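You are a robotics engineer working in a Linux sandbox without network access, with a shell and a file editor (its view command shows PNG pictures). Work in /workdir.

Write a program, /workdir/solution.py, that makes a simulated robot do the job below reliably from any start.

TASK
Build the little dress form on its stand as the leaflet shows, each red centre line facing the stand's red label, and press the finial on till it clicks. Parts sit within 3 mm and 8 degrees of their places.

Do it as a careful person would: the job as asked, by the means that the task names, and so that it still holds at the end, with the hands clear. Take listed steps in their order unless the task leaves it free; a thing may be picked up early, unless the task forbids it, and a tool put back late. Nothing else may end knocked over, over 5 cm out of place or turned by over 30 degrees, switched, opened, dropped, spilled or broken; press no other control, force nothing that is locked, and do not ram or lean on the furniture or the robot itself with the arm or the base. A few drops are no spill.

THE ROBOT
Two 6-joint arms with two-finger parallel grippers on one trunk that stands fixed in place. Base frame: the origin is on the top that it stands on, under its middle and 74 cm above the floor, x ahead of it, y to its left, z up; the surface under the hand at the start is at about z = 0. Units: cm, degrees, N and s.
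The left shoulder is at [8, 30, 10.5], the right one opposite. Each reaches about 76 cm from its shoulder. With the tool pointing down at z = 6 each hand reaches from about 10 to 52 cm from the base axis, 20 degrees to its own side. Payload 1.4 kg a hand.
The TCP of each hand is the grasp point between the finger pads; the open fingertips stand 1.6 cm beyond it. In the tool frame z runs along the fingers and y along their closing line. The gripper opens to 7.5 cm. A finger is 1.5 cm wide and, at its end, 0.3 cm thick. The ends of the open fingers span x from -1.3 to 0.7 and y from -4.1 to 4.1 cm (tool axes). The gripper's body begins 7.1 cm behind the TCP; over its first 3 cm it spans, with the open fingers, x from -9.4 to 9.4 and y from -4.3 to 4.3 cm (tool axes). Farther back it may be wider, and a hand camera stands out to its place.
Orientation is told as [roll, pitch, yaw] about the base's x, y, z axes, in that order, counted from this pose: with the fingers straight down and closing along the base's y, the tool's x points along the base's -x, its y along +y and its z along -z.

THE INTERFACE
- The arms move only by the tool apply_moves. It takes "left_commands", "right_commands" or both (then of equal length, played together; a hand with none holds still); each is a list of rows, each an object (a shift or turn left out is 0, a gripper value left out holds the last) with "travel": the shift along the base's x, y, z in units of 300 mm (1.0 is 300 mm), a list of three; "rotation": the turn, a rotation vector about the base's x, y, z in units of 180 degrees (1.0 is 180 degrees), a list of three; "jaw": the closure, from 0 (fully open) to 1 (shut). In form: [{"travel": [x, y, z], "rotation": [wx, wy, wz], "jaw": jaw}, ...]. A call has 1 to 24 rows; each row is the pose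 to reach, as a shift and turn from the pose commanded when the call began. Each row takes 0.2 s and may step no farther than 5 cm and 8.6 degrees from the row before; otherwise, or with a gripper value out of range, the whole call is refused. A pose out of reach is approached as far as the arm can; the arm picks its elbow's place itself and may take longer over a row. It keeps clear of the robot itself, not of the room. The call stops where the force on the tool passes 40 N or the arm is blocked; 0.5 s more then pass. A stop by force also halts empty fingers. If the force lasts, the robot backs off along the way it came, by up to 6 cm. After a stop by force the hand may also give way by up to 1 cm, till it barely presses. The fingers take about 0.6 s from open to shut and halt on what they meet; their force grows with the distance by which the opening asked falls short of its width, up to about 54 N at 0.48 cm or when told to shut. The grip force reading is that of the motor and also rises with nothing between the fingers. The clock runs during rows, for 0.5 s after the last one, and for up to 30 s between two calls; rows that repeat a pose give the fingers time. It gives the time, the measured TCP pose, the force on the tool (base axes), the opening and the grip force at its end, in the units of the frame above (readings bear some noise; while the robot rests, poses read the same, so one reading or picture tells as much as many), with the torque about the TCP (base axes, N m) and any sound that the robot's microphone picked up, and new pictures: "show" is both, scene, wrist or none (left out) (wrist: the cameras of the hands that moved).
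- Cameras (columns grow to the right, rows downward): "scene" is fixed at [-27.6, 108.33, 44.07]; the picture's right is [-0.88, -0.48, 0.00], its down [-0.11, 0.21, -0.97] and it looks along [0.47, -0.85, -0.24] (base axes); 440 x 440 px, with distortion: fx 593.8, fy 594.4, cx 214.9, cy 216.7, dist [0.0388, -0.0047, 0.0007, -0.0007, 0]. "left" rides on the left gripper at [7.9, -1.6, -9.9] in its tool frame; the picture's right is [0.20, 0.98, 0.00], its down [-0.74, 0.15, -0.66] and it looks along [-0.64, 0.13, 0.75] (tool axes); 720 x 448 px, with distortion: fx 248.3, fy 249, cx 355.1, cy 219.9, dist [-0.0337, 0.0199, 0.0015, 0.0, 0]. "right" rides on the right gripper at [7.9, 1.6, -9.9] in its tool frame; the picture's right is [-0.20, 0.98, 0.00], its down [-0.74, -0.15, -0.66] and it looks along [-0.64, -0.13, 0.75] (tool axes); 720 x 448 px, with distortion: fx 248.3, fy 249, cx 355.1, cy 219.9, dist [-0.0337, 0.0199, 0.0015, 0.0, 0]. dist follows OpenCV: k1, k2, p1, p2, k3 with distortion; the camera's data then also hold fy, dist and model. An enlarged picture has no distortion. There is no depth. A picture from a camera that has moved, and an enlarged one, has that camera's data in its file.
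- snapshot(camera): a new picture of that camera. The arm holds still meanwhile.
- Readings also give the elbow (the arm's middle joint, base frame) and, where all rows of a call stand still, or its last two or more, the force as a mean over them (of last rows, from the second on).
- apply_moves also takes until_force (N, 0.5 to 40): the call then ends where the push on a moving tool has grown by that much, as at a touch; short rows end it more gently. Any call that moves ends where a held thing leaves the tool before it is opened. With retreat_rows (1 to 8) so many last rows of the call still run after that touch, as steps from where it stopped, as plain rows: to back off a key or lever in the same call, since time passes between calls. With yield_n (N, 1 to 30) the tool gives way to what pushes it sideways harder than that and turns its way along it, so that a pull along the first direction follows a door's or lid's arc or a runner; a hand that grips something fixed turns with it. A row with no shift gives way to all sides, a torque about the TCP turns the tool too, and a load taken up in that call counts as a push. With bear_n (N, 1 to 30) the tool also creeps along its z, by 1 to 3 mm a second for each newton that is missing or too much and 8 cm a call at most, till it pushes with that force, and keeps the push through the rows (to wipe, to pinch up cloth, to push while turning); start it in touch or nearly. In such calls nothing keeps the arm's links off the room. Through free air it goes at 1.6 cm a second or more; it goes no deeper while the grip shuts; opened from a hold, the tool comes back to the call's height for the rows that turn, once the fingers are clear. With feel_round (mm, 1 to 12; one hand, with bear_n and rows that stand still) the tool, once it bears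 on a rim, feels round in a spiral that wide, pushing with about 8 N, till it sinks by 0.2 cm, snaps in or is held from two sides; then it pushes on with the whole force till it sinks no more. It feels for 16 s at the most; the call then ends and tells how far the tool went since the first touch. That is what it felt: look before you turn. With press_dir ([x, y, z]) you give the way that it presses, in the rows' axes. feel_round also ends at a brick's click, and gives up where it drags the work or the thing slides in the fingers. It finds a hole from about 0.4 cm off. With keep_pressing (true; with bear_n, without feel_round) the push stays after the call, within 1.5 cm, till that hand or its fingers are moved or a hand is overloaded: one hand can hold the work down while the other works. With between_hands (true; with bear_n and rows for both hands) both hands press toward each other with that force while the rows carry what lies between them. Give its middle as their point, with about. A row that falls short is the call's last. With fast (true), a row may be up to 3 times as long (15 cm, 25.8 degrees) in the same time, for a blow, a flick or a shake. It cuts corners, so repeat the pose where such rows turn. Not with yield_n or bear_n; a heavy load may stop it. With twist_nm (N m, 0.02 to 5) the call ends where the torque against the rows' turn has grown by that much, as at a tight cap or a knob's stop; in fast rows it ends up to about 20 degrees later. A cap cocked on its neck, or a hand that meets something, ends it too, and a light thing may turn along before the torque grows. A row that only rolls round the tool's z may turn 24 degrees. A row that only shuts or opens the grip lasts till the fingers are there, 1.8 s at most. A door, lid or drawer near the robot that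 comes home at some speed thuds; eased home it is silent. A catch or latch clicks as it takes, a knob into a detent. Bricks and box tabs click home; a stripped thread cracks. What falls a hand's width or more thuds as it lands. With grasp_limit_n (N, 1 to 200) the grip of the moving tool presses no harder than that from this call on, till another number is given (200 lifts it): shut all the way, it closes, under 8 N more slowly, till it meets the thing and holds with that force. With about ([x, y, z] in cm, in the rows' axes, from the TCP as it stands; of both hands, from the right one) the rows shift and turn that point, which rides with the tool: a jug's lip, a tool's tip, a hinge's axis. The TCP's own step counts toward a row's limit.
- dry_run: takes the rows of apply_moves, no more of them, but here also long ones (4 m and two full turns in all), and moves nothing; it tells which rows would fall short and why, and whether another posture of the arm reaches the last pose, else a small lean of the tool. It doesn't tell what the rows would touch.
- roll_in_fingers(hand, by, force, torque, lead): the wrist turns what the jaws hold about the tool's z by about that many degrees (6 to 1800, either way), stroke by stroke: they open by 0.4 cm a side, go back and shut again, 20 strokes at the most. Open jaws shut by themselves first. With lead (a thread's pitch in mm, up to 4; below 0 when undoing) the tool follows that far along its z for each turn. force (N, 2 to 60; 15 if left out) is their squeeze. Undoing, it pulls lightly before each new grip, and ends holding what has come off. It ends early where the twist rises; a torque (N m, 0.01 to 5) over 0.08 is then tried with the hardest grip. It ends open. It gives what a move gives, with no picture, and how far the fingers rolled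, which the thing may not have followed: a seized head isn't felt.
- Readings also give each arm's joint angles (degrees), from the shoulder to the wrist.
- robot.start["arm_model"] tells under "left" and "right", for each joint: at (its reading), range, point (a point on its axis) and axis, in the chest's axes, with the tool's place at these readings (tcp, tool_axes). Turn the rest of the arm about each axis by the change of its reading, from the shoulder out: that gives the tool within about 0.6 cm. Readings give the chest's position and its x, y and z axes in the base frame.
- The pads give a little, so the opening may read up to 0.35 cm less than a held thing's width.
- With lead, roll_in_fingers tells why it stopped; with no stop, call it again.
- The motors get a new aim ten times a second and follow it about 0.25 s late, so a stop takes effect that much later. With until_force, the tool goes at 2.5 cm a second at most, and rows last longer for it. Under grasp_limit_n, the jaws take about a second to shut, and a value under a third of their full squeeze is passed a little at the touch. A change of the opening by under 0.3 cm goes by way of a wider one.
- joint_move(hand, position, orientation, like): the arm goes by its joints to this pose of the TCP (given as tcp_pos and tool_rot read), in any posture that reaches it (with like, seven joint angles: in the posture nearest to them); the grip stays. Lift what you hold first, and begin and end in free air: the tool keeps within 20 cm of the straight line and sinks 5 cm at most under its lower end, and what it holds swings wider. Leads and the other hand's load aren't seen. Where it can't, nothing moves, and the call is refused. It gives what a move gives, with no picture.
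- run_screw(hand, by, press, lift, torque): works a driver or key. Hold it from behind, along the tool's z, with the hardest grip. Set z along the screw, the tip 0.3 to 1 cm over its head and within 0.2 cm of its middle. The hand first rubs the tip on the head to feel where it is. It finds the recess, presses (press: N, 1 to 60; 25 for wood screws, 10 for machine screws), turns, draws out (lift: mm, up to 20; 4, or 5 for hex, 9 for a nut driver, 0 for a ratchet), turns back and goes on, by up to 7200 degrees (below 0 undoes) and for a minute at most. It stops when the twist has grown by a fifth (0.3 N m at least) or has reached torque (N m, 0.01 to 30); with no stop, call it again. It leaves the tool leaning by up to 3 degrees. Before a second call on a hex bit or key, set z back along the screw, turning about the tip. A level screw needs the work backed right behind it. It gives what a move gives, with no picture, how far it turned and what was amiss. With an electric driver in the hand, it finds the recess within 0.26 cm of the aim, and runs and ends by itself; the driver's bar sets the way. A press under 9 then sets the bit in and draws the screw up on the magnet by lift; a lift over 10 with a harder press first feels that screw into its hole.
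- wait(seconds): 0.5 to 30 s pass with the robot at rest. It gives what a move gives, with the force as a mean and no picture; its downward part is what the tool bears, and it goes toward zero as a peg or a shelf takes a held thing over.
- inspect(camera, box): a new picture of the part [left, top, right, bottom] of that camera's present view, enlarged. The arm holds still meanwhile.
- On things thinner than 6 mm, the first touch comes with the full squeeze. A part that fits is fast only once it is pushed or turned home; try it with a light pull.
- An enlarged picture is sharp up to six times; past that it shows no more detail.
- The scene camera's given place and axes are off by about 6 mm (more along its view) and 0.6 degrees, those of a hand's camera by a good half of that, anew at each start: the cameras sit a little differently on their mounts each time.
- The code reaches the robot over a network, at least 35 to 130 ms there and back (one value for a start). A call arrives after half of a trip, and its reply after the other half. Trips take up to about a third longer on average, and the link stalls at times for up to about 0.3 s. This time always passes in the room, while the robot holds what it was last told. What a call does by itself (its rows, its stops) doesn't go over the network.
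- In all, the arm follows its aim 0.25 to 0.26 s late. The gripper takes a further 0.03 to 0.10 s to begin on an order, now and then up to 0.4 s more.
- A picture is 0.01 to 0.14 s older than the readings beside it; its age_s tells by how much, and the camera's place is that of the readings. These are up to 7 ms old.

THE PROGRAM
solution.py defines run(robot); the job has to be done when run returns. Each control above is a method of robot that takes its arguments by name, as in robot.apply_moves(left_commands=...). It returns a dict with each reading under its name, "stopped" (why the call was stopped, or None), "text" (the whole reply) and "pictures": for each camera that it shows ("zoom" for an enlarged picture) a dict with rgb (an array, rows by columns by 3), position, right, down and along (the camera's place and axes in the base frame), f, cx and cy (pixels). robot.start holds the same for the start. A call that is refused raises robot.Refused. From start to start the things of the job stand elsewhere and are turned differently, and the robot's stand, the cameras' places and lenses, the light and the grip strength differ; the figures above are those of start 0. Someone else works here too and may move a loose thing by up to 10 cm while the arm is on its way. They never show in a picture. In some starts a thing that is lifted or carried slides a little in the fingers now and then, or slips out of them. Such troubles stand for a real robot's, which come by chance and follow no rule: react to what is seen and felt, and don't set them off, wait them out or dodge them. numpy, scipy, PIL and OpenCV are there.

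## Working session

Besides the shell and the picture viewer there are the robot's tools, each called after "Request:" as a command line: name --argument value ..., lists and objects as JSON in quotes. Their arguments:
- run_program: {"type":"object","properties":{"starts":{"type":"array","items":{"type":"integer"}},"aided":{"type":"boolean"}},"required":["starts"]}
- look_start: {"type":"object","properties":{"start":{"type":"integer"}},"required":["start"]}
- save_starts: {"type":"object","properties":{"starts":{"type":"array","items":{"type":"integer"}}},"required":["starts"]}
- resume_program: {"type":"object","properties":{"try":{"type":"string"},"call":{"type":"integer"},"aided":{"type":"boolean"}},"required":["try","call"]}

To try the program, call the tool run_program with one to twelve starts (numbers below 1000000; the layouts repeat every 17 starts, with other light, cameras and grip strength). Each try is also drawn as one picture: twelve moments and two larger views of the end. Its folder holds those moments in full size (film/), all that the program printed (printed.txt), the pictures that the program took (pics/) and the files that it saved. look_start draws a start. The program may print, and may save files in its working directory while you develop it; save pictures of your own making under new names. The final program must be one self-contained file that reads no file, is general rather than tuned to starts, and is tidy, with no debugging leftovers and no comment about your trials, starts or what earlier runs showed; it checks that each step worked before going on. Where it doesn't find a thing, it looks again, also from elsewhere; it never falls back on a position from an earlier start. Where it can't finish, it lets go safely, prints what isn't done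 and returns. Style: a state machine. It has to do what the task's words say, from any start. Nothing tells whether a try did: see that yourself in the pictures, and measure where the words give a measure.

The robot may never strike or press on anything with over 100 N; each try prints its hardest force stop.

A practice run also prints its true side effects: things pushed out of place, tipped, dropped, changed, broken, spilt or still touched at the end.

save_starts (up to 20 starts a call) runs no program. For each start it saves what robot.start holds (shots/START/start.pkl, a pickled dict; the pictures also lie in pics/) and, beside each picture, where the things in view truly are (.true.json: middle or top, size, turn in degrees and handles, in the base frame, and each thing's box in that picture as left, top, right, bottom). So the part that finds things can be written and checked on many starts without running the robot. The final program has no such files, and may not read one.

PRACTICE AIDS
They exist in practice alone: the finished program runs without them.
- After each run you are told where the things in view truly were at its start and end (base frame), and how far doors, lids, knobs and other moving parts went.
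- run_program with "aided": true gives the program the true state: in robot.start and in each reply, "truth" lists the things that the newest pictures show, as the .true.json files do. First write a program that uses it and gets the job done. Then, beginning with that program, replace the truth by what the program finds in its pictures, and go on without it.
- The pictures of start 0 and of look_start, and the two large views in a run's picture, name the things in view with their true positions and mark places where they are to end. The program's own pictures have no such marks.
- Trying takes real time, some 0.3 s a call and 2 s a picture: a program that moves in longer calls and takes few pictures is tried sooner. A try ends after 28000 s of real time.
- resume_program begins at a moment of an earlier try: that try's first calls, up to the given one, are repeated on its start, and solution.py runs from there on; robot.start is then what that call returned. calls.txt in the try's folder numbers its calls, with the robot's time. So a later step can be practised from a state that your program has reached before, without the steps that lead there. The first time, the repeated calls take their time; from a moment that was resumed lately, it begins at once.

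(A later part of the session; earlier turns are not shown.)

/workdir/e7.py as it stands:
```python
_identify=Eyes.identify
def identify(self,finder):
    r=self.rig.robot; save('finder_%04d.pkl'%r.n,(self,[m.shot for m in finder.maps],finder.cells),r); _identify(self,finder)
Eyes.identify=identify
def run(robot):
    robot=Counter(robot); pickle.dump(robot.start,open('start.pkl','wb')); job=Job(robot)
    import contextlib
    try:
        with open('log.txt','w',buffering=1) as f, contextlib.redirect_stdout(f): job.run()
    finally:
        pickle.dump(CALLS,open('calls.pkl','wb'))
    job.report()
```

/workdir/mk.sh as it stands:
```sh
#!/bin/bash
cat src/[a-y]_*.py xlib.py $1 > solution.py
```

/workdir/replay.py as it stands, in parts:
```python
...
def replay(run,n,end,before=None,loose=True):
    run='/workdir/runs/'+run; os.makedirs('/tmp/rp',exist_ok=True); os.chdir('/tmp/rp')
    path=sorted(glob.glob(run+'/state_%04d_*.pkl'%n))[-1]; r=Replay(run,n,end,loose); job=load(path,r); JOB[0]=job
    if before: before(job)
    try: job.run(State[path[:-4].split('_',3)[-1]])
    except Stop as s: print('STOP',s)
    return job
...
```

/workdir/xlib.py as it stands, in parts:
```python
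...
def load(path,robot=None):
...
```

View /tmp/l39.png

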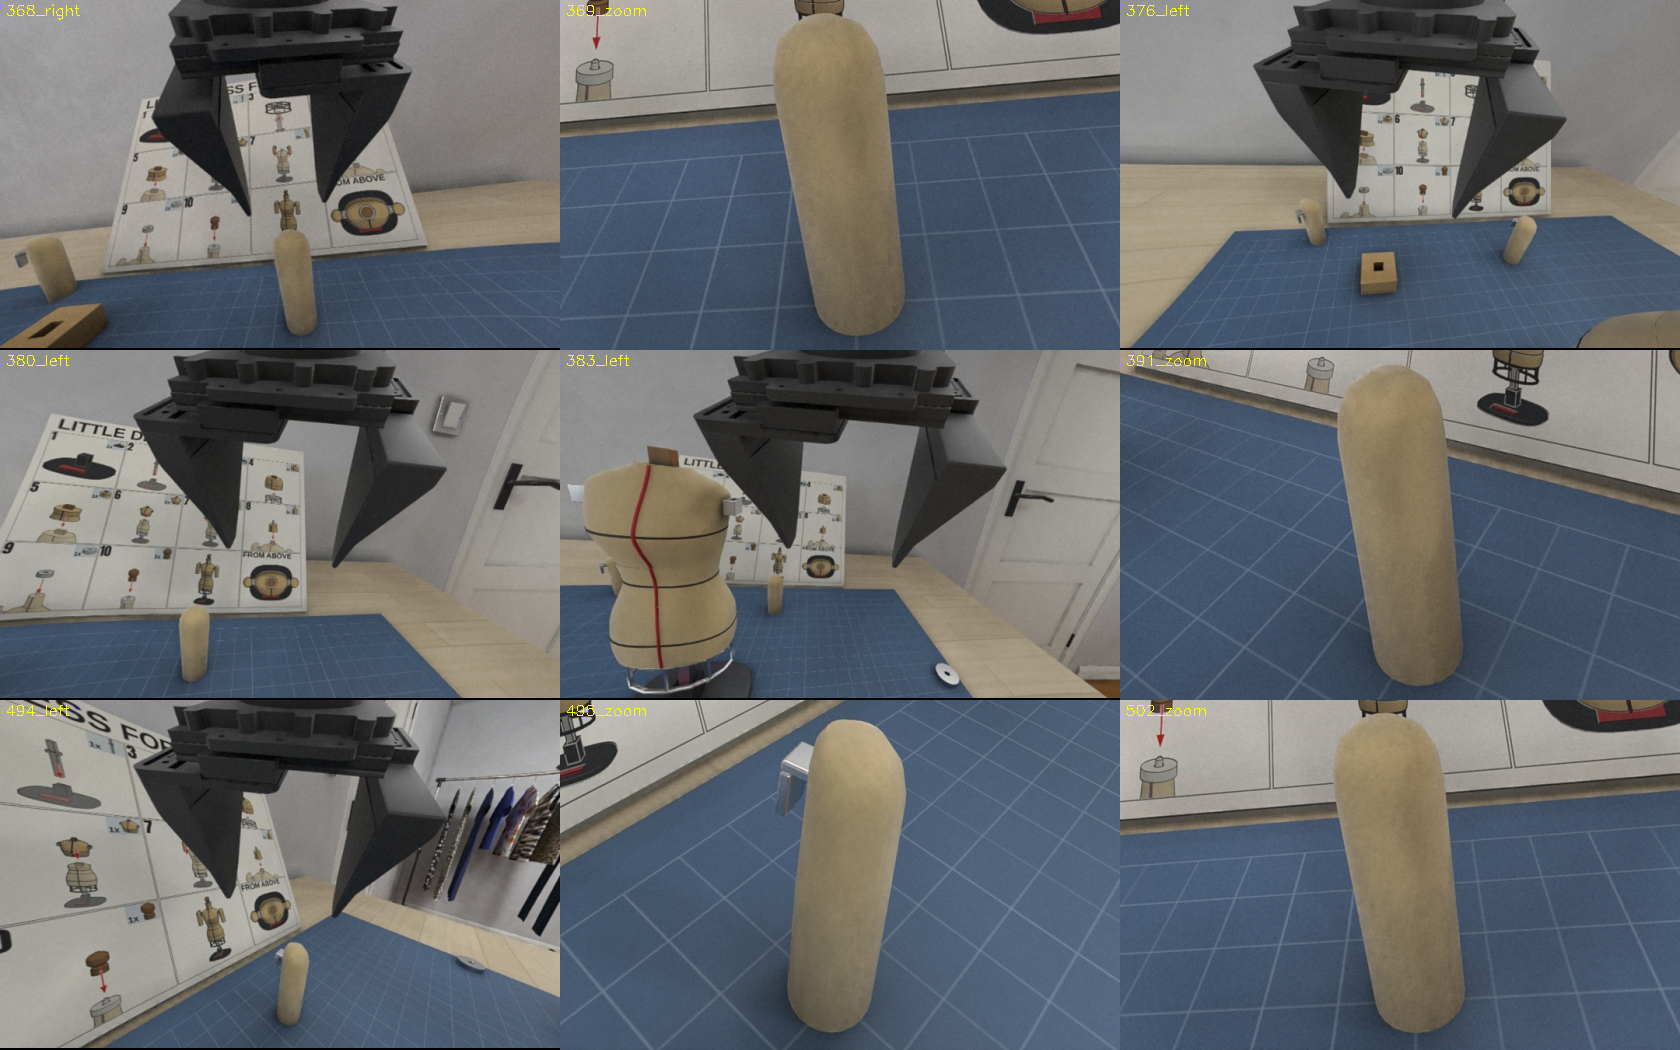

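```bash
cd /workdir && cat src/e_fit.py; cat xlib.py
```

```text
# ---------------------------------------------------------------- fitting outlines to pictures

def spread(turn, shift):
    """Covariance of a pose from standard deviations in degrees and cm."""
    return np.diag(np.r_[np.radians(np.broadcast_to(turn, 3)), np.broadcast_to(shift, 3)] ** 2)


class Thing:
    """A shape at a pose that is known to within a covariance."""

    def __init__(self, kind, shape, at, doubt=None):
        self.kind, self.shape, self.pose, self.doubt = kind, shape, at, doubt

    @property
    def middle(self):
        return carry(self.pose, self.shape.middle)

    def moved(self, at, doubt=None):
        return Thing(self.kind, self.shape, at, doubt)

    def hides(self, P, eye):
        back = inverse(self.pose)
        return self.shape.hides(carry(back, P), carry(back, eye))

    def gap(self, P):
        return self.shape.gap(carry(inverse(self.pose), P))


class Balls:
    """Spheres that stand for the robot's links and mast."""

    def __init__(self, balls):
        self.centres, self.radii = balls[:, :3], balls[:, 3] - 1.0

    def hides(self, P, eye):
        length = np.linalg.norm(P - eye, axis=1)[:, None]
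        along = (P - eye) @ (self.centres - eye).T / length
        aside = ((self.centres - eye) ** 2).sum(1) - along ** 2
        return ((along > 0) & (along < length) & (aside < self.radii ** 2)).any(1)


class Shot:
    """A picture, the pose of its camera, and what of the robot stood in the way: its own hand and other screens."""

    def __init__(self, lens, at, doubt, hand=None, screens=()):
        self.lens, self.pose, self.doubt = lens, at, doubt
        self.hand, self.screens = hand, list(screens)
        self.motors, self.located = None, False

    @property
    def eye(self):
        return self.pose[:3, 3]

    def project(self, P):
        C = (P - self.eye) @ self.pose[:3, :3]
        return np.where(C[..., 2:] > 1.0, self.lens.pixels(C), -1e4)

    def sees(self, P, others=()):
        seen = self.lens.shows(self.project(P), 4)
        for screen in [*([self.hand.moved(self.pose @ self.hand.pose)] if self.hand else []), *self.screens, *others]:
            if seen.any():
                seen[seen] = ~screen.hides(P[seen], self.eye)
        return seen

    def outline(self, thing, others=()):
        P, N, paint, rim = thing.shape.outline(carry(inverse(thing.pose), self.eye))
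        P, N = carry(thing.pose, P), N @ thing.pose[:3, :3].T
        seen = self.sees(P, [other for other in others if other is not thing])
        return P[seen], N[seen], paint[seen], rim[seen]


class Trace:
    """The edges that a picture shows near the outline of one thing."""

    def __init__(self, shot, thing, outline, reach):
        self.shot, self.thing = shot, thing
        self.P, self.N, self.paint, self.rim = outline
        uv = shot.project(self.P)
        across = (shot.project(self.P + 0.01 * self.N) - uv) / 0.01
        scale = np.linalg.norm(across, axis=1)
        across /= scale[:, None]
        step = 1 if reach * np.median(scale) < 18 else 2 if reach * np.median(scale) < 40 else 4
        half = int(np.clip(reach * np.median(scale) / step, 2, 20)) + 3
        line = uv[:, None] + (np.arange(-half, half + 1) * step)[:, None] * across[:, None]
        aside = (across[:, ::-1] * [-1, 1])[:, None] * 1.5 * step
        before, middle, after = (sample(shot.lens.tones(0.8 * step), line + k * aside) for k in (-1, 0, 1))
        strength = self.strength((before + middle + after) / 3, np.abs(after - before).mean(-1) / 3)
        left, peak, right = strength[:, :-2], strength[:, 1:-1], strength[:, 2:]
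        best = np.argsort(-np.where((peak >= left) & (peak > right), peak, -1), axis=1)[:, :3]
        left, peak, right = (np.take_along_axis(a, best, 1) for a in (left, peak, right))
        nudge = np.clip(0.5 * (left - right) / np.minimum(left + right - 2 * peak, -1e-6), -0.5, 0.5)
        self.pixel = step / scale
        self.offsets = (best + nudge - (half - 3)) * self.pixel[:, None]
        self.weights = np.where((peak >= left) & (peak > right), peak.clip(0) ** 2 / (peak ** 2 + 0.03 ** 2), 0)
        self.weights *= 0.6 + 0.4 * peak.clip(1e-6) / peak[:, :1].clip(1e-6)

    def strength(self, profile, lengthwise):
        """How much each step of a profile looks like the edge of that paint."""
        slope = (profile[:, 3:-1] - profile[:, 1:-3]) / 2
        light = slope.mean(-1)
        general = np.sqrt(light ** 2 + (slope[..., 0] - slope[..., 2]) ** 2 + 2 * (slope[..., 0] - slope[..., 1]) ** 2)
        warmth = profile[:, :-4, 0] - profile[:, :-4, 2]
        warm = (self.rim & (self.paint <= WOOD))[:, None]
        general *= np.where(warm, np.clip((warmth - 0.08) / 0.12, 0, 1), 1)
        paint = self.paint[:, None]
        strength = np.select([paint == RED, paint == BLACK, paint == SHINY],
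                             [1.5 * (slope[..., 1] - slope[..., 0]), light * self.rim[:, None],
                              np.where(light < 0, 1, 0.25) * general], general)
        return strength - 0.7 * lengthwise[:, 2:-2]

    def slopes(self, about):
        return np.c_[np.cross(self.P - about.pose[:3, 3], self.N), self.N]

    def pull(self, moved, width):
        """Where the edges draw each point, and how surely."""
        width = np.maximum(width, 0.8 * self.pixel)[:, None]
        w = self.weights / (1 + ((self.offsets - moved[:, None]) / width) ** 2) ** 3
        total = w.sum(1)
        return (w * self.offsets).sum(1) / (total + 1e-9), total / (total + 0.15) / (0.04 ** 2 + self.pixel ** 2)

    def support(self):
        """For each point, how clearly an edge lies right there."""
        return (self.weights * (np.abs(self.offsets) < np.maximum(0.05, 1.1 * self.pixel)[:, None])).max(1)


def trace_all(things, shots, others, reach):
    outlines = ((shot, thing, shot.outline(thing, [*things, *others])) for shot in shots for thing in things)
    return [Trace(*item, reach) for item in outlines if len(item[2][0]) >= 8]


def fit(things, shots, others=(), reaches=(0.5, 0.2, 0.1), cameras=True):
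    """Moves things, and within their doubt the cameras, until the outlines lie on the pictures' edges."""
    nodes = list(things) + (list(shots) if cameras else [])
    slot = {id(node): slice(6 * i, 6 * i + 6) for i, node in enumerate(nodes)}
    starts = [node.pose for node in nodes]
    prior = np.zeros((6 * len(nodes),) * 2)
    for node in nodes:
        prior[slot[id(node)], slot[id(node)]] = np.linalg.inv(node.doubt)
    H, traces = prior, []
    for reach in reaches:
        traces = trace_all(things, shots, others, reach)
        if not traces:
            break
        blocks = []
        for trace in traces:
            J = np.zeros((len(trace.P), len(prior)))
            J[:, slot[id(trace.thing)]] = trace.slopes(trace.thing)
            if cameras:
                J[:, slot[id(trace.shot)]] = -trace.slopes(trace.shot)
            blocks.append(J)
        J = np.concatenate(blocks)
        back = prior @ np.concatenate([difference(start, node.pose) for start, node in zip(starts, nodes)])
        step = np.zeros(len(prior))
        for width in reach * np.array([1.2, 1, 0.8, 0.65, 0.5, 0.4, 0.3, 0.3]):
            goal, weight = map(np.concatenate, zip(*(trace.pull(block @ step, width) for trace, block in zip(traces, blocks))))
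            H = (J.T * weight) @ J + prior
            step = np.linalg.solve(H, (J.T * weight) @ goal + back)
        for node in nodes:
            node.pose = nudged(node.pose, step[slot[id(node)]])
    covariance = np.linalg.inv(H)
    for thing in things:
        thing.doubt = covariance[slot[id(thing)], slot[id(thing)]]


def support(thing, shots, others=()):
    """The share of the thing's outline that the pictures bear out, and a score in which marks count more than cloth."""
    traces = trace_all([thing], shots, others, 0.1)
    values = np.concatenate([[], *(trace.support() for trace in traces)])
    paint = np.concatenate([[], *(trace.paint for trace in traces)])
    return values.sum() / max(40, len(values)), (values - 0.45) @ np.where(paint == CLOTH, 0.3, 1)

import pickle,time,io,os
np.set_printoptions(precision=2,suppress=True,linewidth=200)
NAMES=dict(hip='hip',waist='waist',bust='bust',neck='neck s',arm='arm',plate='plate',finial='finial',pole='pole',stand='small form',cage='cage')
def tkind(t):
    for k,n in NAMES.items():
        if n in t['name']: return k
def truth_pose(kind,t):
    off=dict(arm=[.33,0,0],hip=[0,-.13,0],bust=[0,.22,0]).get(kind,[0,0,0])
    return pose(np.r_[t['centre'][:2],max(t['foot_top_z'][0],.6) if t['foot_top_z'][0]>.3 else 0]+rz(t['yaw'])@off,rz(t['yaw']))
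_gs=gripper_shape
def gripper_shape(*a):
    s=_gs(*a); s.key=a; return s
def show(T): return '%s yaw %.1f lean %.1f'%(T[:3,3],yaw_of(T),lean_of(T))
KNOWN={'stopped','text','clock','chest position','chest axes','pictures','arm_model','truth'}|{h+'_'+k for h in HANDS for k in ('tcp_pos','tool_rot','force','wrist_torque','finger_gap','grasp_force','joint angles','elbow')}
CALLS=[]; T0=time.time()
class Counter:
    def __init__(self,robot,n=0): self.r=robot; self.n=n; self.start=robot.start; self.Refused=robot.Refused; self.last={}
    def __getattr__(self,name):
        f=getattr(self.r,name)
        def g(**k):
            self.n+=1; t=time.time(); rep=f(**k); self.last=rep; CALLS.append((self.n,name,k,{x:v for x,v in rep.items() if x not in ('pictures','text','arm_model')},time.time()-t))
            extra=[x for x in rep if x not in KNOWN and not any(w in x for w in ('mean force','joints allow','taken','cx and cy','stops so far'))]
            if extra: print('   [%d] extra'%self.n,{x:rep[x] for x in extra})
            if rep.get('stopped'): print('   [%d] stopped:'%self.n,rep['stopped'])
            return rep
        return g
def unpack_lens(png,f,centre,dist,cast=0.0):
    return Lens(dict(rgb=cv2.imdecode(png,1),f=f[0],fy=f[1],cx=centre[0],cy=centre[1],dist=dist),cast)
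def save(path,obj,robot=None):
    G={id(v):k for k,v in globals().items() if isinstance(v,type) and getattr(v,'__module__',None)==Thing.__module__}
    G.update({id(ROUND):'ROUND',id(SQUARE):'SQUARE'})
    S={id(v):k for k,v in SHAPES.items()}; J={id(v):k for k,v in STEPS.items()}
    class Pk(pickle.Pickler):
        def persistent_id(self,o):
            if robot is not None and o is robot: return ('robot',)
            if id(o) in G: return ('g',G[id(o)])
            if id(o) in S: return ('s',S[id(o)])
            if id(o) in J: return ('j',J[id(o)])
            if isinstance(o,Shape) and hasattr(o,'key'): return ('k',o.key)
            if isinstance(o,Lens):
                if not hasattr(o,'png'): o.png=cv2.imencode('.png',o.rgb)[1]
                return ('l',(o.png,o.f,o.centre,o.distortion,o.cast))
    with open(path,'wb') as f: Pk(f).dump(obj)
def load(path,robot=None):
    lenses={}
    class Un(pickle.Unpickler):
        def persistent_load(self,p):
            if p[0]=='l':
                if id(p[1][0]) not in lenses: lenses[id(p[1][0])]=unpack_lens(*p[1])
                return lenses[id(p[1][0])]
            return robot if p[0]=='robot' else globals()[p[1]] if p[0]=='g' else SHAPES[p[1]] if p[0]=='s' else STEPS.get(p[1]) if p[0]=='j' else gripper_shape(*p[1])
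    return Un(open(path,'rb')).load()
JOB=[None]; NPIC=[0]; PICS=True
def true_of(thing):
    rd=JOB[0].rig.readings if JOB[0] else {}
    c=[t for t in rd.get('truth') or [] if tkind(t)==thing.kind]; b=TRUEBOARD
    if not c or not b: return ''
    T=pose(b[0])@inverse(JOB[0].room.board)@thing.pose; P=carry(T,thing.shape.skin); m=(P.max(0)+P.min(0))/2 if is_lying(T) else carry(T,thing.shape.middle)
    t=min(c,key=lambda t:np.linalg.norm(t['centre']-m))
    return ' TRUE d%s yaw %.0f tilt %.0f'%(m-t['centre'],t['yaw'],t['tilt'])+' (own yaw %.0f)'%yaw_of(T)
TRUEBOARD=[]
def overlay(shot,things,others=()):
    im=np.ascontiguousarray(shot.lens.rgb[...,::-1])
    for tr in trace_all(things,[shot],others,0.1):
        for u,s in zip(shot.project(tr.P),tr.support()):
            cv2.circle(im,(int(u[0]*16),int(u[1]*16)),14,(0,255,0) if s>.4 else (255,0,255),-1,cv2.LINE_AA,4)
    return im
def fmt(x):
    if isinstance(x,Thing): return x.kind+' '+show(x.pose)+true_of(x)
    if isinstance(x,Leg): return '%s grip yaw %.0f tilt %.0f w %.1f %s %s'%(x.arm.hand,yaw_of(x.grip@pose(R=FINGERS_DOWN)),180-lean_of(x.grip),x.width,'FINAL' if x.final else 'stage',show(x.goal))
    return str(x)
def log(tag,*a):
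    job=JOB[0]
    if tag=='STATE':
        job=JOB[0]=a[1]; r=job.rig.robot
        if not TRUEBOARD: TRUEBOARD.extend([t['centre'][:2]+[0] for t in r.start.get('truth') or [] if 'board' in t['name']][:1])
        print('==',a[0].name,job.name,'call',r.n,'clock',job.rig.readings.get('clock'),'real %.0f cpu %.0f'%(time.time()-T0,time.process_time()),flush=True)
        if PICS and a[0].name in ('CHOOSE','SEARCH','RECOVER','AUDIT'): save('state_%04d_%s.pkl'%(r.n,a[0].name),job,r)
    elif tag=='TROUBLE':
        print(tag,repr(a[0]))
        if not isinstance(a[0],Trouble): import traceback; print(traceback.format_exc())
    elif tag.strip()=='refit':
        kind,s,trial,shots,others=a; NPIC[0]+=1; n=job.rig.robot.n if job else 0
        print(tag,s,'#%d'%n,fmt(trial[0]))
        if PICS:
            cv2.imwrite('fit_%04d_%s.jpg'%(n,kind),np.hstack([overlay(z,trial,others) for z in shots[:3]]),[cv2.IMWRITE_JPEG_QUALITY,80])
    else: print(tag,*map(fmt,a))
```

```bash
cd /workdir && cat src/b_view.py; ./mk.sh e7.py
```

```text
# ---------------------------------------------------------------- pictures and the board's grid

BOARD_TOP = 0.6
BOARD_HALF = np.array([19.0, 34.0])
GRID = 2.0


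class Lens:
    """One picture with its projection and its camera's colour cast."""

    def __init__(self, picture, cast=0.0):
        self.rgb, self.cast = picture['rgb'], cast
        self.f = np.array([picture['f'], picture.get('fy', picture['f'])])
        self.centre = np.array([picture['cx'], picture['cy']])
        self.distortion = picture.get('dist')
        self.size = np.array(self.rgb.shape[1::-1])
        self.blurred = {}

    def pixels(self, C):
        xy = C[..., :2] / np.maximum(C[..., 2:], 1e-3)
        if self.distortion is not None:
            k1, k2, p1, p2, k3 = self.distortion
            x, y = xy[..., 0], xy[..., 1]
            r2 = np.minimum(x * x + y * y, 3.5)
            g = 1 + r2 * (k1 + r2 * (k2 + r2 * k3))
            xy = xy * g[..., None] + np.stack([2 * p1 * x * y + p2 * (r2 + 2 * np.minimum(x * x, 4)),
                                               p1 * (r2 + 2 * np.minimum(y * y, 4)) + 2 * p2 * x * y], -1)
        return xy * self.f + self.centre

    def rays(self, uv):
        C = np.c_[(uv - self.centre) / self.f, np.ones(len(uv))]
        if self.distortion is not None:
            for _ in range(7):
                C[:, :2] += 0.85 * (uv - self.pixels(C)) / self.f
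        return C

    def shows(self, uv, border=2):
        return ((uv >= border) & (uv <= self.size - 1 - border)).all(-1)

    def tones(self, sigma):
        """The smoothed logarithm of the true colours."""
        if sigma not in self.blurred:
            if len(self.blurred) > 2:
                self.blurred.clear()
            self.blurred[sigma] = np.log(cv2.GaussianBlur(self.rgb.astype('f4'), (0, 0), sigma) + 12) - self.cast
        return self.blurred[sigma]


def stated_pose(picture):
    u, _, v = np.linalg.svd(np.c_[picture['right'], picture['down'], picture['along']])
    return pose(picture['position'], u @ v)


def sample(image, uv):
    flat = uv.reshape(-1, 1, 2).astype('f4')
    pieces = [cv2.remap(image, flat[i:i + 30000], None, cv2.INTER_LINEAR, borderMode=cv2.BORDER_REPLICATE)
              for i in range(0, len(flat), 30000)]
    return np.concatenate(pieces or [np.zeros(0)]).reshape(uv.shape[:-1] + image.shape[2:])


def blue_in(lens):
    """Where the picture is as blue as the board, as ones and zeros."""
    tones = lens.tones(1.0)
    return (tones[..., 2] - tones[..., 0] > 0.18).astype('u1')


def crest_points(lens, strength, angle, where):
    """Rays through the crest of a response, and normals of the planes that hold its lines."""
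    y, x = np.nonzero(where)
    uv = np.c_[x, y].astype(float)
    n = np.c_[np.cos(angle[y, x]), np.sin(angle[y, x])]
    middle, before, after = strength[y, x], sample(strength, uv - n), sample(strength, uv + n)
    crest = (middle >= before) & (middle > after)
    offset = np.clip(0.5 * (before - after) / np.minimum(before + after - 2 * middle, -1e-9), -0.6, 0.6)
    uv, n = (uv + n * offset[:, None])[crest], n[crest]
    C = lens.rays(uv)
    return C, unit(np.cross(C, lens.rays(uv + n[:, ::-1] * [-1, 1])))


def board_marks(lens):
    """Points on the grid's lines and on the border of the blue."""
    blue = cv2.erode(blue_in(lens), np.ones((7, 7), 'u1'))
    inside = blue > 0
    if inside.sum() < 500:
        return None
    rgb = lens.rgb.astype('f4')
    grey = cv2.GaussianBlur(np.log(rgb[..., 0] + rgb[..., 1] + 10), (0, 0), 1.0)
    xx, yy, xy = (cv2.Sobel(grey, cv2.CV_32F, *order) / 4 for order in ((2, 0), (0, 2), (1, 1)))
    spread = np.hypot((xx - yy) / 2, xy)
    ridge = spread - (xx + yy) / 2
    weight = np.maximum(ridge, 0) * inside
    a, b, m = (cv2.GaussianBlur(part * weight, (0, 0), 2.5) for part in ((yy - xx) / 2, -xy, spread))
    least = max(0.004, 3 * np.median(np.abs(xx + yy)[inside]))
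    lines = crest_points(lens, ridge, np.arctan2(b, a) / 2, inside & (ridge > least) & (np.hypot(a, b) > 0.6 * m))
    red = cv2.GaussianBlur(rgb[..., 0], (0, 0), 0.9)
    gx, gy = cv2.Sobel(red, cv2.CV_32F, 1, 0) / 8, cv2.Sobel(red, cv2.CV_32F, 0, 1) / 8
    angle = np.arctan2(cv2.GaussianBlur(2 * gx * gy, (0, 0), 2), cv2.GaussianBlur(gx * gx - gy * gy, (0, 0), 2)) / 2
    steep = np.hypot(gx, gy)
    border = (cv2.dilate(blue, np.ones((11, 11), 'u1')) > 0) & ~inside & (steep > 5)
    return lines, crest_points(lens, steep, angle, border)


def ground_points(C, T, z=BOARD_TOP):
    D = C @ T[:3, :3].T
    return T[:3, 3] + D * ((z - T[2, 3]) / np.minimum(D[:, 2], -1e-3))[:, None]


class GridFit:
    """Locates a camera on the board's grid; poses here are in the board's own frame."""
    CORNER = GRID - BOARD_HALF

    def __init__(self, lens, marks, guess, slack):
        (C, N), self.border = marks
        keep = (np.abs(ground_points(C, guess)[:, :2]) < BOARD_HALF + slack).all(1)
        along = np.abs(N @ guess[:3, :3].T)[:, :2]
        keep &= along.min(1) < 0.25
        self.C, self.axis = C[keep], along[keep].argmax(1)
        self.rows = np.arange(len(self.C))
        self.f = lens.f[0]
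        self.guess = guess

    def misses(self, T):
        """Pixels from each mark to the nearest grid line, and their slopes."""
        corner = self.CORNER[self.axis]
        line = corner + GRID * np.round((ground_points(self.C, T)[self.rows, self.axis] - corner) / GRID)
        to_line = np.zeros((len(line), 3))
        to_line[self.rows, self.axis] = line - T[self.axis, 3]
        to_line[:, 2] = BOARD_TOP - T[2, 3]
        direction = np.eye(3)[1 - self.axis]
        M, D = np.cross(to_line, direction), self.C @ T[:3, :3].T
        scale = self.f / np.maximum(np.linalg.norm((M @ T[:3, :3])[:, :2], axis=1), 1e-6)
        return (M * D).sum(1) * scale, np.c_[np.cross(D, M), np.cross(D, direction)] * scale[:, None]

    def refine(self, T, widths=(2.5, 2, 1.5, 1, 1, 0.7, 0.5, 0.5, 0.5)):
        for width in widths:
            e, J = self.misses(T)
            w = 1 / (1 + (e / width) ** 2) ** 2
            H = (J.T * w) @ J + np.diag([10, 10, 10, 0.1, 0.1, 0.1])
            T = nudged(T, -np.linalg.solve(H, (J.T * w) @ e))
        return T, np.linalg.inv(H), np.mean(np.abs(e) < 0.6)

    def search(self, turn, rise, count=4):
        """Poses near the guess under which the marks fall into step with the grid."""
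        thin = slice(None, None, max(1, len(self.C) // 500))
        C, axis = self.C[thin], self.axis[thin]
        heights = self.guess[2, 3] - BOARD_TOP + np.arange(-rise, rise + 0.01, 0.2)
        angles = np.radians(np.arange(-turn, turn + 0.01, 1.0))
        found = []
        for w in itertools.product(angles, repeat=3):
            if np.linalg.norm(w) > np.radians(turn) + 1e-6:
                continue
            R = spin(w) @ self.guess[:3, :3]
            D = C @ R.T
            slope = (D[np.arange(len(D)), axis] / np.maximum(-D[:, 2], 0.01)).astype('f4')
            phase = (2 * np.pi / GRID * heights).astype('f4')[:, None] * slope
            groups = np.c_[axis == 0, axis == 1].astype('f4')
            sums = np.cos(phase) @ groups + 1j * (np.sin(phase) @ groups)
            best = np.abs(sums).sum(1).argmax()
            xy = self.CORNER - np.angle(sums[best]) * GRID / (2 * np.pi)
            found.append((np.abs(sums[best]).sum(), pose([*xy, heights[best] + BOARD_TOP], R)))
        return [T for _, T in sorted(found, key=lambda item: -item[0])[:count]]

    def pick_square(self, T, doubt):
        """Settles by how many squares the pose is off, from the board's border and the guess; None if unsure."""
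        T = shifted(T, np.r_[GRID * np.round((self.guess[:2, 3] - T[:2, 3]) / GRID), 0])
        rays, normals = self.border
        edge, marks = ground_points(rays, T), ground_points(self.C, T)[np.abs(self.misses(T)[0]) < 0.6]
        steps = GRID * np.arange(-5, 6)
        for a in (0, 1):
            on_line = edge[np.abs(normals @ T[1 - a, :3]) < 0.06, a]
            votes = [(np.abs(np.abs(on_line + s) - BOARD_HALF[a]) < 0.7).sum()
                     - (np.abs(marks[:, a] + s) > BOARD_HALF[a] - GRID + 0.3).sum()
                     - 6 * (T[a, 3] + s - self.guess[a, 3]) ** 2 / doubt[3 + a, 3 + a] for s in steps]
            if max(votes) - sorted(votes)[-2] < 25:
                return None
            T[a, 3] += steps[np.argmax(votes)]
        return T


def locate_on_board(lens, guess, doubt, board):
    """The camera's true pose and its covariance, or None where the grid doesn't show well enough."""
    marks = board_marks(lens)
    if marks is None:
        return None
    axes = np.kron(np.eye(2), board[:3, :3])
    doubt = axes.T @ doubt @ axes
    turn = np.degrees(np.sqrt(np.diag(doubt)[:3].max()))
    grid = GridFit(lens, marks, inverse(board) @ guess, 1 + 2 * turn)
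    if len(grid.C) < 200 or min((grid.axis == 0).sum(), (grid.axis == 1).sum()) < 40:
        return None
    T, covariance, share = grid.refine(grid.guess)
    if share < 0.8:
        starts = grid.search(int(np.clip(np.ceil(2.5 * turn), 2, 10)), np.clip(2 * turn, 0.6, 2.4))
        T, covariance, share = max((grid.refine(start) for start in starts), key=lambda fit: fit[2])
    T = grid.pick_square(T, doubt) if share >= 0.8 else None
    if T is None:
        return None
    covariance = covariance * 0.6
    off = difference(T, grid.guess)
    if off @ np.linalg.solve(doubt + covariance, off) > 400:
        return None
    return board @ T, axes @ covariance @ axes.T
```

Request:
run_program --starts '[1039]' --aided true

```text
start 1039: the program ran to its end; ended at 1169 s after 660 calls; force stops 0; side effects: none; picture: runs/040_start1039/film.png
truly, at the start (base frame, cm): square form pole middle [45.6, 21.0, 5.4], turned -90.0 degrees; skirt cage middle [48.2, 13.8, 2.1], turned -98.0 degrees; hip section middle [47.1, -24.3, 4.0], turned 159.0 degrees; waist section middle [44.9, 39.6, 2.8], turned -89.0 degrees; bust section middle [19.9, 35.7, 4.8], turned 70.0 degrees; form arm middle [47.2, 2.0, 4.2], turned -167.0 degrees; form arm middle [52.0, 30.0, 4.2], turned -52.0 degrees; neck plate middle [32.3, -24.0, 1.0], turned -48.0 degrees; wooden finial middle [40.7, 9.8, 2.1], turned -11.0 degrees; blue project board middle [35.6, 8.0, 1.4], turned -90.0 degrees; small form stand middle [31.6, 8.0, 2.6], turned -90.0 degrees
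truly, at the end (base frame, cm): square form pole middle [31.6, 8.0, 6.8], turned -90.0 degrees; skirt cage middle [31.6, 7.9, 8.1], turned -90.0 degrees; hip section middle [31.8, 7.9, 13.0], turned -91.0 degrees; waist section middle [31.6, 8.0, 17.4], turned -91.0 degrees; bust section middle [31.2, 7.9, 22.6], turned -91.0 degrees; form arm middle [47.2, 2.0, 4.2], turned -167.0 degrees; form arm middle [52.0, 30.0, 4.2], turned -52.0 degrees; neck plate middle [32.3, -24.0, 1.0], turned -48.0 degrees; wooden finial middle [36.6, 33.1, 2.1], turned 9.0 degrees
Not done: first arm, second arm, neck, plate, finial not in place (None).
```

```bash
cd /workdir; cp solution_v1.py solution.py; grep -n -A22 "== FETCH first arm" runs/040_start1039/log.txt | head -90 | cut -c1-220; grep -E "refit" runs/040_start1039/log.txt | cut -c1-150 | head -70
```

```text
249:== FETCH first arm call 336 clock 488.1 real 719 cpu 81
250-      round first arm 0.99
251-      round second arm 0.77
252-      refit 0.27 #342 arm [47.17  2.26  0.62] yaw -169.8 lean 0.4 TRUE d[ 0.08 -0.03  0.03] yaw -167 tilt 0 (own yaw -169)
253-      pinned False
254-== SEARCH first arm call 342 clock 503.4 real 732 cpu 83
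255-      find arm UPRIGHT [0.5  0.37 0.44]
256-   found first arm arm [47.25  2.27  0.61] yaw -154.5 lean 1.2 TRUE d[0.09 0.03 0.01] yaw -167 tilt 0 (own yaw -154)
257-== CHOOSE first arm call 355 clock 531.3 real 760 cpu 86
258-   plan first arm 4 right grip yaw 180 tilt 35 w 2.7 FINAL [31.67  2.13 17.73] yaw -92.2 lean 0.2
259:== FETCH first arm call 355 clock 531.3 real 760 cpu 87
260-      round first arm 0.99
261-      refit 0.26 #362 arm [47.14  2.33  0.64] yaw -154.5 lean 1.1 TRUE d[-0.01  0.09  0.04] yaw -167 tilt 0 (own yaw -154)
262-      pinned False
263-== SEARCH first arm call 362 clock 546.0 real 776 cpu 88
264-      find arm UPRIGHT [0.51 0.38 0.46]
265-   found first arm arm [47.25  2.27  0.6 ] yaw -156.2 lean 1.2 TRUE d[0.09 0.02 0.01] yaw -167 tilt 0 (own yaw -156)
266-== CHOOSE first arm call 375 clock 575.5 real 809 cpu 92
267-   plan first arm 4 right grip yaw 180 tilt 35 w 2.7 FINAL [31.67  2.13 17.73] yaw -92.2 lean 0.2
268:== FETCH first arm call 375 clock 575.5 real 810 cpu 92
269-      round first arm 0.99
270-      refit 0.26 #382 arm [47.16  2.34  0.61] yaw -156.2 lean 1.1 TRUE d[0.01 0.09 0.02] yaw -167 tilt 0 (own yaw -156)
271-      pinned False
272-== SEARCH first arm call 382 clock 590.2 real 827 cpu 93
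273-      find arm UPRIGHT [0.49 0.37 0.32]
274-      find arm ANY_WAY_UP [0.49 0.37 0.32 0.17 0.22 0.15 0.21 0.18 0.24]
275-      refit 0.65 #399 arm [47.2   2.28  0.6 ] yaw -166.9 lean 0.7 TRUE d[ 0.1  -0.01  0.  ] yaw -167 tilt 0 (own yaw -166)
276-      pinned False
277-   found first arm arm [47.2   2.28  0.6 ] yaw -166.9 lean 0.7 TRUE d[ 0.1  -0.01  0.  ] yaw -167 tilt 0 (own yaw -166)
278-== CHOOSE first arm call 399 clock 622.7 real 869 cpu 98
279-   plan first arm 4 right grip yaw 180 tilt 35 w 2.7 FINAL [31.67  2.13 17.73] yaw -92.2 lean 0.2
280:== FETCH first arm call 399 clock 622.7 real 869 cpu 98
281-      round second arm 0.86
282-      round first arm 0.99
283-      refit 0.26 #406 arm [47.17  2.31  0.6 ] yaw -166.9 lean 0.6 TRUE d[0.06 0.03 0.  ] yaw -167 tilt 0 (own yaw -166)
284-      pinned False
285-== SEARCH first arm call 406 clock 639.0 real 886 cpu 99
286-      find arm UPRIGHT [0.5  0.38 0.47]
287-   found first arm arm [47.24  2.29  0.62] yaw -147.5 lean 1.2 TRUE d[0.07 0.07 0.03] yaw -167 tilt 0 (own yaw -147)
288-== CHOOSE first arm call 419 clock 666.4 real 914 cpu 102
289-   plan first arm 4 right grip yaw 180 tilt 35 w 2.7 FINAL [31.67  2.13 17.73] yaw -92.2 lean 0.2
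290:== FETCH first arm call 419 clock 666.4 real 915 cpu 103
291-      round first arm 0.99
292-      refit 0.26 #426 arm [47.12  2.35  0.66] yaw -147.5 lean 1.1 TRUE d[-0.05  0.13  0.07] yaw -167 tilt 0 (own yaw -147)
293-      pinned False
294-== SEARCH first arm call 426 clock 681.1 real 929 cpu 103
295-      find arm UPRIGHT [0.5  0.36 0.47]
296-   found first arm arm [47.23  2.28  0.63] yaw -140.7 lean 1.1 TRUE d[0.04 0.1  0.03] yaw -167 tilt 0 (own yaw -140)
297-== CHOOSE first arm call 439 clock 707.1 real 959 cpu 106
298-   plan first arm 4 right grip yaw 180 tilt 40 w 2.7 FINAL [31.67  2.13 17.73] yaw -92.2 lean 0.2
299:== FETCH first arm call 439 clock 707.1 real 959 cpu 106
300-      round first arm 0.98
301-      refit 0.25 #446 arm [47.11  2.32  0.65] yaw -140.7 lean 1.1 TRUE d[-0.07  0.14  0.06] yaw -167 tilt 0 (own yaw -140)
302-      pinned False
303-== SEARCH first arm call 446 clock 721.5 real 976 cpu 107
304-      find arm UPRIGHT [0.51 0.38 0.3 ]
305-   found first arm arm [47.24  2.28  0.62] yaw -147.7 lean 1.2 TRUE d[0.06 0.07 0.03] yaw -167 tilt 0 (own yaw -147)
306-== CHOOSE first arm call 459 clock 748.9 real 1005 cpu 110
307-   plan first arm 4 right grip yaw 180 tilt 35 w 2.7 FINAL [31.67  2.13 17.73] yaw -92.2 lean 0.2
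308:== FETCH first arm call 459 clock 748.9 real 1006 cpu 110
309-      round first arm 0.99
310-      refit 0.24 #466 arm [47.12  2.33  0.66] yaw -147.7 lean 1.1 TRUE d[-0.05  0.12  0.07] yaw -167 tilt 0 (own yaw -147)
311-      pinned False
312-== SEARCH first arm call 466 clock 763.4 real 1021 cpu 111
313-      find arm UPRIGHT [0.47 0.37 0.46]
314-      find arm ANY_WAY_UP [0.47 0.37 0.46 0.22 0.2  0.18 0.25 0.   0.19]
315-      refit 0.63 #483 arm [47.21  2.25  0.57] yaw -166.8 lean 0.6 TRUE d[ 0.11 -0.03 -0.02] yaw -167 tilt 0 (own yaw -166)
316-      pinned False
317-   found first arm arm [47.21  2.25  0.57] yaw -166.8 lean 0.6 TRUE d[ 0.11 -0.03 -0.02] yaw -167 tilt 0 (own yaw -166)
318-== CHOOSE first arm call 483 clock 794.7 real 1061 cpu 116
319-   plan first arm 4 right grip yaw 180 tilt 35 w 2.7 FINAL [31.67  2.13 17.73] yaw -92.2 lean 0.2
320:== FETCH first arm call 483 clock 794.7 real 1061 cpu 116
321-      round first arm 0.99
322-      refit 0.26 #490 arm [47.18  2.32  0.58] yaw -166.8 lean 0.6 TRUE d[ 0.08  0.04 -0.02] yaw -167 tilt 0 (own yaw -166)
323-      pinned False
324-== SEARCH first arm call 490 clock 810.4 real 1081 cpu 117
325-      find arm UPRIGHT [0.49 0.36 0.44]
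326-      find arm ANY_WAY_UP [0.49 0.36 0.44 0.18 0.16 0.23 0.2  0.19 0.23]
327-      refit 0.62 #507 arm [47.22  2.27  0.59] yaw -165.8 lean 0.7 TRUE d[ 0.11 -0.01 -0.01] yaw -167 tilt 0 (own yaw -165)
328-      pinned False
329-   found first arm arm [47.22  2.27  0.59] yaw -165.8 lean 0.7 TRUE d[ 0.11 -0.01 -0.01] yaw -167 tilt 0 (own yaw -165)
330-== CHOOSE first arm call 507 clock 844.6 real 1121 cpu 122
331-   plan first arm 4 right grip yaw 180 tilt 35 w 2.7 FINAL [31.67  2.13 17.73] yaw -92.2 lean 0.2
332:== FETCH first arm call 507 clock 844.6 real 1122 cpu 122
333-      round first arm 0.99
334-      refit 0.27 #514 arm [47.18  2.33  0.58] yaw -165.8 lean 0.7 TRUE d[ 0.08  0.05 -0.01] yaw -167 tilt 0 (own yaw -165)
335-      pinned False
336-== SEARCH first arm call 514 clock 860.2 real 1138 cpu 123
337-      find arm UPRIGHT [0.5  0.35 0.35]
338-      find arm ANY_WAY_UP [0.5  0.35 0.35 0.19 0.25 0.2  0.26 0.04 0.22]
      refit 0.69 #44 hip [ 47.21 -23.68   0.57] yaw 158.6 lean 0.1 TRUE d[ 0.12  0.12 -0.03] yaw 159 tilt 0 (own yaw 159)
      refit 0.81 #49 bust [20.1  36.44  0.54] yaw 69.5 lean 0.2 TRUE d[ 0.05 -0.03 -0.05] yaw 70 tilt 0 (own yaw 70)
      refit 0.84 #53 waist [45.54 40.02  0.59] yaw -89.4 lean 0.3 TRUE d[ 0.05  0.04 -0.02] yaw -89 tilt 0 (own yaw -89)
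      refit 0.79 #57 pole [46.12 21.34  0.55] yaw 91.2 lean 0.7 TRUE d[ 0.09 -0.02 -0.05] yaw -90 tilt 0 (own yaw 92)
      refit 0.72 #61 arm [47.19  2.26  0.62] yaw -169.8 lean 0.6 TRUE d[ 0.1  -0.01  0.03] yaw -167 tilt 0 (own yaw -169)
      refit 0.69 #65 arm [52.81 29.99  0.57] yaw -53.8 lean 0.2 TRUE d[ 0.14 -0.05 -0.03] yaw -52 tilt 0 (own yaw -53)
      refit 0.94 #71 finial [40.97 10.25  0.64] yaw -0.1 lean 0.3 TRUE d[-0.    0.03  0.05] yaw -11 tilt 0 (own yaw 0)
      refit 0.84 #83 finial [37.02 33.03  4.74] yaw 19.6 lean 0.3 TRUE d[ 0.02  0.07 -0.05] yaw 8 tilt 0 (own yaw 20)
      refit 0.92 #90 finial [37.1  33.52  0.59] yaw 20.0 lean 0.1 TRUE d[-0.   -0.04 -0.  ] yaw 9 tilt 0 (own yaw 21)
      refit 0.80 #95 pole [45.93 21.37  0.59] yaw 89.1 lean 0.5 TRUE d[-0.01  0.01 -0.01] yaw -90 tilt 0 (own yaw 90)
      refit 0.76 #112 pole [31.93  8.66  6.66] yaw 89.2 lean 0.4 TRUE d[-0.09  0.08 -0.04] yaw -90 tilt 1 (own yaw 90)
      refit 0.77 #119 pole [31.86  8.51  4.84] yaw 89.0 lean 0.5 TRUE d[-0.09  0.05  0.04] yaw -90 tilt 0 (own yaw 90)
      refit 0.79 #128 pole [31.8   8.57  3.71] yaw 90.0 lean 0.1 TRUE d[-0.04  0.06  0.01] yaw -89 tilt 0 (own yaw 91)
      refit 0.79 #134 pole [31.81  8.47  1.99] yaw 89.6 lean 0.8 TRUE d[ 0.01  0.01 -0.01] yaw -89 tilt 1 (own yaw 90)
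      refit 0.83 #140 pole [31.85  8.56  1.99] yaw -89.3 lean 0.0 TRUE d[ 0.    0.05 -0.01] yaw -89 tilt 0 (own yaw -89)
      refit 0.80 #146 cage [48.56 14.13  0.6 ] yaw 81.5 lean 0.3 TRUE d[ 0.04 -0.    0.  ] yaw -98 tilt 0 (own yaw 82)
      refit 0.68 #163 cage [31.88  8.55 13.53] yaw 90.6 lean 0.8 TRUE d[-0.05  0.05  0.03] yaw -89 tilt 1 (own yaw 91)
      refit 0.69 #170 cage [31.8   8.55  9.79] yaw 89.6 lean 0.1 TRUE d[-0.05  0.04 -0.01] yaw -90 tilt 1 (own yaw 90)
      refit 0.70 #175 cage [31.89  8.5   9.07] yaw 89.5 lean 0.2 TRUE d[ 0.04 -0.    0.07] yaw -90 tilt 1 (own yaw 90)
      refit 0.74 #181 cage [31.92  8.48  6.63] yaw 89.6 lean 0.9 TRUE d[-0.05  0.07  0.03] yaw -90 tilt 1 (own yaw 90)
      refit 0.73 #188 cage [31.93  8.52  6.63] yaw -90.4 lean 0.2 TRUE d[0.07 0.11 0.03] yaw -90 tilt 0 (own yaw -90)
      refit 0.63 #194 hip [ 47.16 -23.74   0.59] yaw 159.1 lean 0.1 TRUE d[ 0.08  0.05 -0.01] yaw 160 tilt 0 (own yaw 160)
      refit 0.61 #214 hip [32.42  8.28 15.29] yaw -90.2 lean 1.2 TRUE d[ 0.1  -0.06 -0.11] yaw -90 tilt 1 (own yaw -90)
      refit 0.61 #221 hip [31.88  8.5  12.27] yaw -89.6 lean 0.5 TRUE d[ 0.11 -0.13  0.07] yaw -90 tilt 0 (own yaw -89)
      refit 0.59 #226 hip [31.89  8.42 11.22] yaw -90.2 lean 0.4 TRUE d[ 0.02 -0.1   0.02] yaw -91 tilt 0 (own yaw -90)
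      refit 0.59 #232 hip [31.98  8.41  9.59] yaw -90.1 lean 0.3 TRUE d[ 0.09 -0.11 -0.01] yaw -91 tilt 0 (own yaw -90)
      refit 0.67 #238 hip [32.03  8.42  9.54] yaw -90.9 lean 0.2 TRUE d[ 0.15 -0.1  -0.06] yaw -91 tilt 0 (own yaw -90)
      refit 0.80 #245 waist [45.51 40.02  0.6 ] yaw -89.6 lean 0.2 TRUE d[ 0.01  0.04 -0.01] yaw -89 tilt 0 (own yaw -89)
      refit 0.76 #261 waist [32.11  8.71 18.87] yaw -90.7 lean 0.7 TRUE d[ 0.03 -0.02 -0.03] yaw -90 tilt 1 (own yaw -90)
      refit 0.72 #269 waist [31.91  8.4  16.5 ] yaw -91.3 lean 0.1 TRUE d[ 0.03  0.1  -0.01] yaw -91 tilt 0 (own yaw -91)
      refit 0.72 #275 waist [32.    8.57 15.66] yaw -91.4 lean 0.3 TRUE d[ 0.03  0.06 -0.05] yaw -91 tilt 0 (own yaw -91)
      refit 0.69 #281 waist [32.04  8.59 15.14] yaw -91.5 lean 0.6 TRUE d[ 0.06  0.11 -0.07] yaw -91 tilt 1 (own yaw -91)
      refit 0.65 #287 waist [31.98  8.53 15.14] yaw -91.3 lean 0.3 TRUE d[ 0.    0.01 -0.07] yaw -91 tilt 0 (own yaw -91)
      refit 0.76 #293 bust [20.06 36.44  0.56] yaw 69.3 lean 0.1 TRUE d[ 0.02 -0.03 -0.03] yaw 70 tilt 0 (own yaw 70)
      refit 0.75 #312 bust [31.91  8.88 23.71] yaw -90.9 lean 1.8 TRUE d[-0.01  0.06  0.02] yaw -90 tilt 1 (own yaw -90)
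      refit 0.74 #318 bust [31.97  8.4  19.7 ] yaw -92.1 lean 0.1 TRUE d[0.   0.01 0.01] yaw -91 tilt 0 (own yaw -92)
      refit 0.77 #324 bust [31.93  8.42 19.08] yaw -92.2 lean 0.4 TRUE d[-0.02  0.03 -0.01] yaw -91 tilt 0 (own yaw -92)
      refit 0.70 #330 bust [32.    8.46 18.38] yaw -92.2 lean 0.3 TRUE d[-0.06  0.06 -0.01] yaw -91 tilt 0 (own yaw -92)
      refit 0.69 #336 bust [31.92  8.49 18.38] yaw -92.2 lean 0.2 TRUE d[ 0.05  0.08 -0.01] yaw -91 tilt 0 (own yaw -92)
      refit 0.27 #342 arm [47.17  2.26  0.62] yaw -169.8 lean 0.4 TRUE d[ 0.08 -0.03  0.03] yaw -167 tilt 0 (own yaw -169)
      refit 0.26 #362 arm [47.14  2.33  0.64] yaw -154.5 lean 1.1 TRUE d[-0.01  0.09  0.04] yaw -167 tilt 0 (own yaw -154)
      refit 0.26 #382 arm [47.16  2.34  0.61] yaw -156.2 lean 1.1 TRUE d[0.01 0.09 0.02] yaw -167 tilt 0 (own yaw -156)
      refit 0.65 #399 arm [47.2   2.28  0.6 ] yaw -166.9 lean 0.7 TRUE d[ 0.1  -0.01  0.  ] yaw -167 tilt 0 (own yaw -166)
      refit 0.26 #406 arm [47.17  2.31  0.6 ] yaw -166.9 lean 0.6 TRUE d[0.06 0.03 0.  ] yaw -167 tilt 0 (own yaw -166)
      refit 0.26 #426 arm [47.12  2.35  0.66] yaw -147.5 lean 1.1 TRUE d[-0.05  0.13  0.07] yaw -167 tilt 0 (own yaw -147)
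      refit 0.25 #446 arm [47.11  2.32  0.65] yaw -140.7 lean 1.1 TRUE d[-0.07  0.14  0.06] yaw -167 tilt 0 (own yaw -140)
      refit 0.24 #466 arm [47.12  2.33  0.66] yaw -147.7 lean 1.1 TRUE d[-0.05  0.12  0.07] yaw -167 tilt 0 (own yaw -147)
      refit 0.63 #483 arm [47.21  2.25  0.57] yaw -166.8 lean 0.6 TRUE d[ 0.11 -0.03 -0.02] yaw -167 tilt 0 (own yaw -166)
      refit 0.26 #490 arm [47.18  2.32  0.58] yaw -166.8 lean 0.6 TRUE d[ 0.08  0.04 -0.02] yaw -167 tilt 0 (own yaw -166)
      refit 0.62 #507 arm [47.22  2.27  0.59] yaw -165.8 lean 0.7 TRUE d[ 0.11 -0.01 -0.01] yaw -167 tilt 0 (own yaw -165)
      refit 0.27 #514 arm [47.18  2.33  0.58] yaw -165.8 lean 0.7 TRUE d[ 0.08  0.05 -0.01] yaw -167 tilt 0 (own yaw -165)
      refit 0.62 #531 arm [47.21  2.28  0.6 ] yaw -165.3 lean 0.7 TRUE d[ 0.1  -0.    0.01] yaw -167 tilt 0 (own yaw -165)
      refit 0.29 #538 arm [47.17  2.33  0.6 ] yaw -165.3 lean 0.7 TRUE d[0.06 0.05 0.  ] yaw -167 tilt 0 (own yaw -165)
      refit 0.63 #555 arm [47.21  2.26  0.58] yaw -167.0 lean 0.7 TRUE d[ 0.1  -0.02 -0.01] yaw -167 tilt 0 (own yaw -166)
      refit 0.27 #562 arm [47.18  2.32  0.58] yaw -167.0 lean 0.7 TRUE d[ 0.08  0.04 -0.01] yaw -167 tilt 0 (own yaw -166)
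      refit 0.23 #582 arm [47.09  2.33  0.67] yaw -141.2 lean 1.1 TRUE d[-0.09  0.13  0.07] yaw -167 tilt 0 (own yaw -141)
      refit 0.63 #599 arm [47.21  2.25  0.58] yaw -166.4 lean 0.6 TRUE d[ 0.11 -0.03 -0.02] yaw -167 tilt 0 (own yaw -166)
      refit 0.28 #606 arm [47.18  2.32  0.59] yaw -166.4 lean 0.6 TRUE d[ 0.08  0.04 -0.01] yaw -167 tilt 0 (own yaw -166)
      refit 0.26 #626 arm [47.13  2.33  0.64] yaw -149.5 lean 1.2 TRUE d[-0.03  0.11  0.04] yaw -167 tilt 0 (own yaw -149)
      refit 0.26 #646 arm [47.14  2.33  0.63] yaw -152.5 lean 1.1 TRUE d[-0.02  0.1   0.04] yaw -167 tilt 0 (own yaw -152)
```

```bash
cd /workdir && ls runs/040_start1039/state_03* ; grep -n "cast" src/*.py | cut -c1-220; cat dev.py; cat > t60.py <<'E'
exec(open('/workdir/replay.py').read().split("if __name__")[0])
R='/workdir/runs/040_start1039'
job=load(sorted(glob.glob(R+'/state_0336_*.pkl'))[-1],None)
for a in job.rig.arms.values(): print(a.hand,a.cast)
E
OMP_NUM_THREADS=1 python t60.py
```

```text
runs/040_start1039/state_0336_CHOOSE.pkl
runs/040_start1039/state_0342_SEARCH.pkl
runs/040_start1039/state_0355_CHOOSE.pkl
runs/040_start1039/state_0362_SEARCH.pkl
runs/040_start1039/state_0375_CHOOSE.pkl
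runs/040_start1039/state_0382_SEARCH.pkl
runs/040_start1039/state_0399_CHOOSE.pkl
src/b_view.py:10:    """One picture with its projection and its camera's colour cast."""
src/b_view.py:12:    def __init__(self, picture, cast=0.0):
src/b_view.py:13:        self.rgb, self.cast = picture['rgb'], cast
src/b_view.py:46:            self.blurred[sigma] = np.log(cv2.GaussianBlur(self.rgb.astype('f4'), (0, 0), sigma) + 12) - self.cast
src/c_shape.py:18:        self.tangents, self.first, self.second = (np.broadcast_to(v, points.shape) for v in (tangents, first, second))
src/e_fit.py:6:    return np.diag(np.r_[np.radians(np.broadcast_to(turn, 3)), np.broadcast_to(shift, 3)] ** 2)
src/g_rig.py:29:        self.cast = self.colour_cast(Lens(picture))
src/g_rig.py:146:    def colour_cast(self, lens):
src/g_rig.py:165:        shot = self.shot_of(Lens(picture, self.cast), self.model.camera(self.motors), self.model.doubt(self.motors))
src/g_rig.py:202:        return self.shot_of(Lens(picture, self.cast), *self.camera())
src/k_eyes.py:52:            arm.find_fingers(Lens(picture, arm.cast))
import glob,pickle,time,sys,os
for _f in sorted(glob.glob('/workdir/src/[a-y]_*.py')): exec(compile(open(_f).read(),_f,'exec'))
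np.set_printoptions(precision=2,suppress=True,linewidth=200)
def read_pose(rd,h): return pose(rd[h+'_tcp_pos'],Rotation.from_euler('xyz',rd[h+'_tool_rot'],degrees=True).as_matrix()@FINGERS_DOWN)
def log(*a): print(*a)
left [ 0.03  0.01 -0.04]
right [ 0.06  0.01 -0.07]
```

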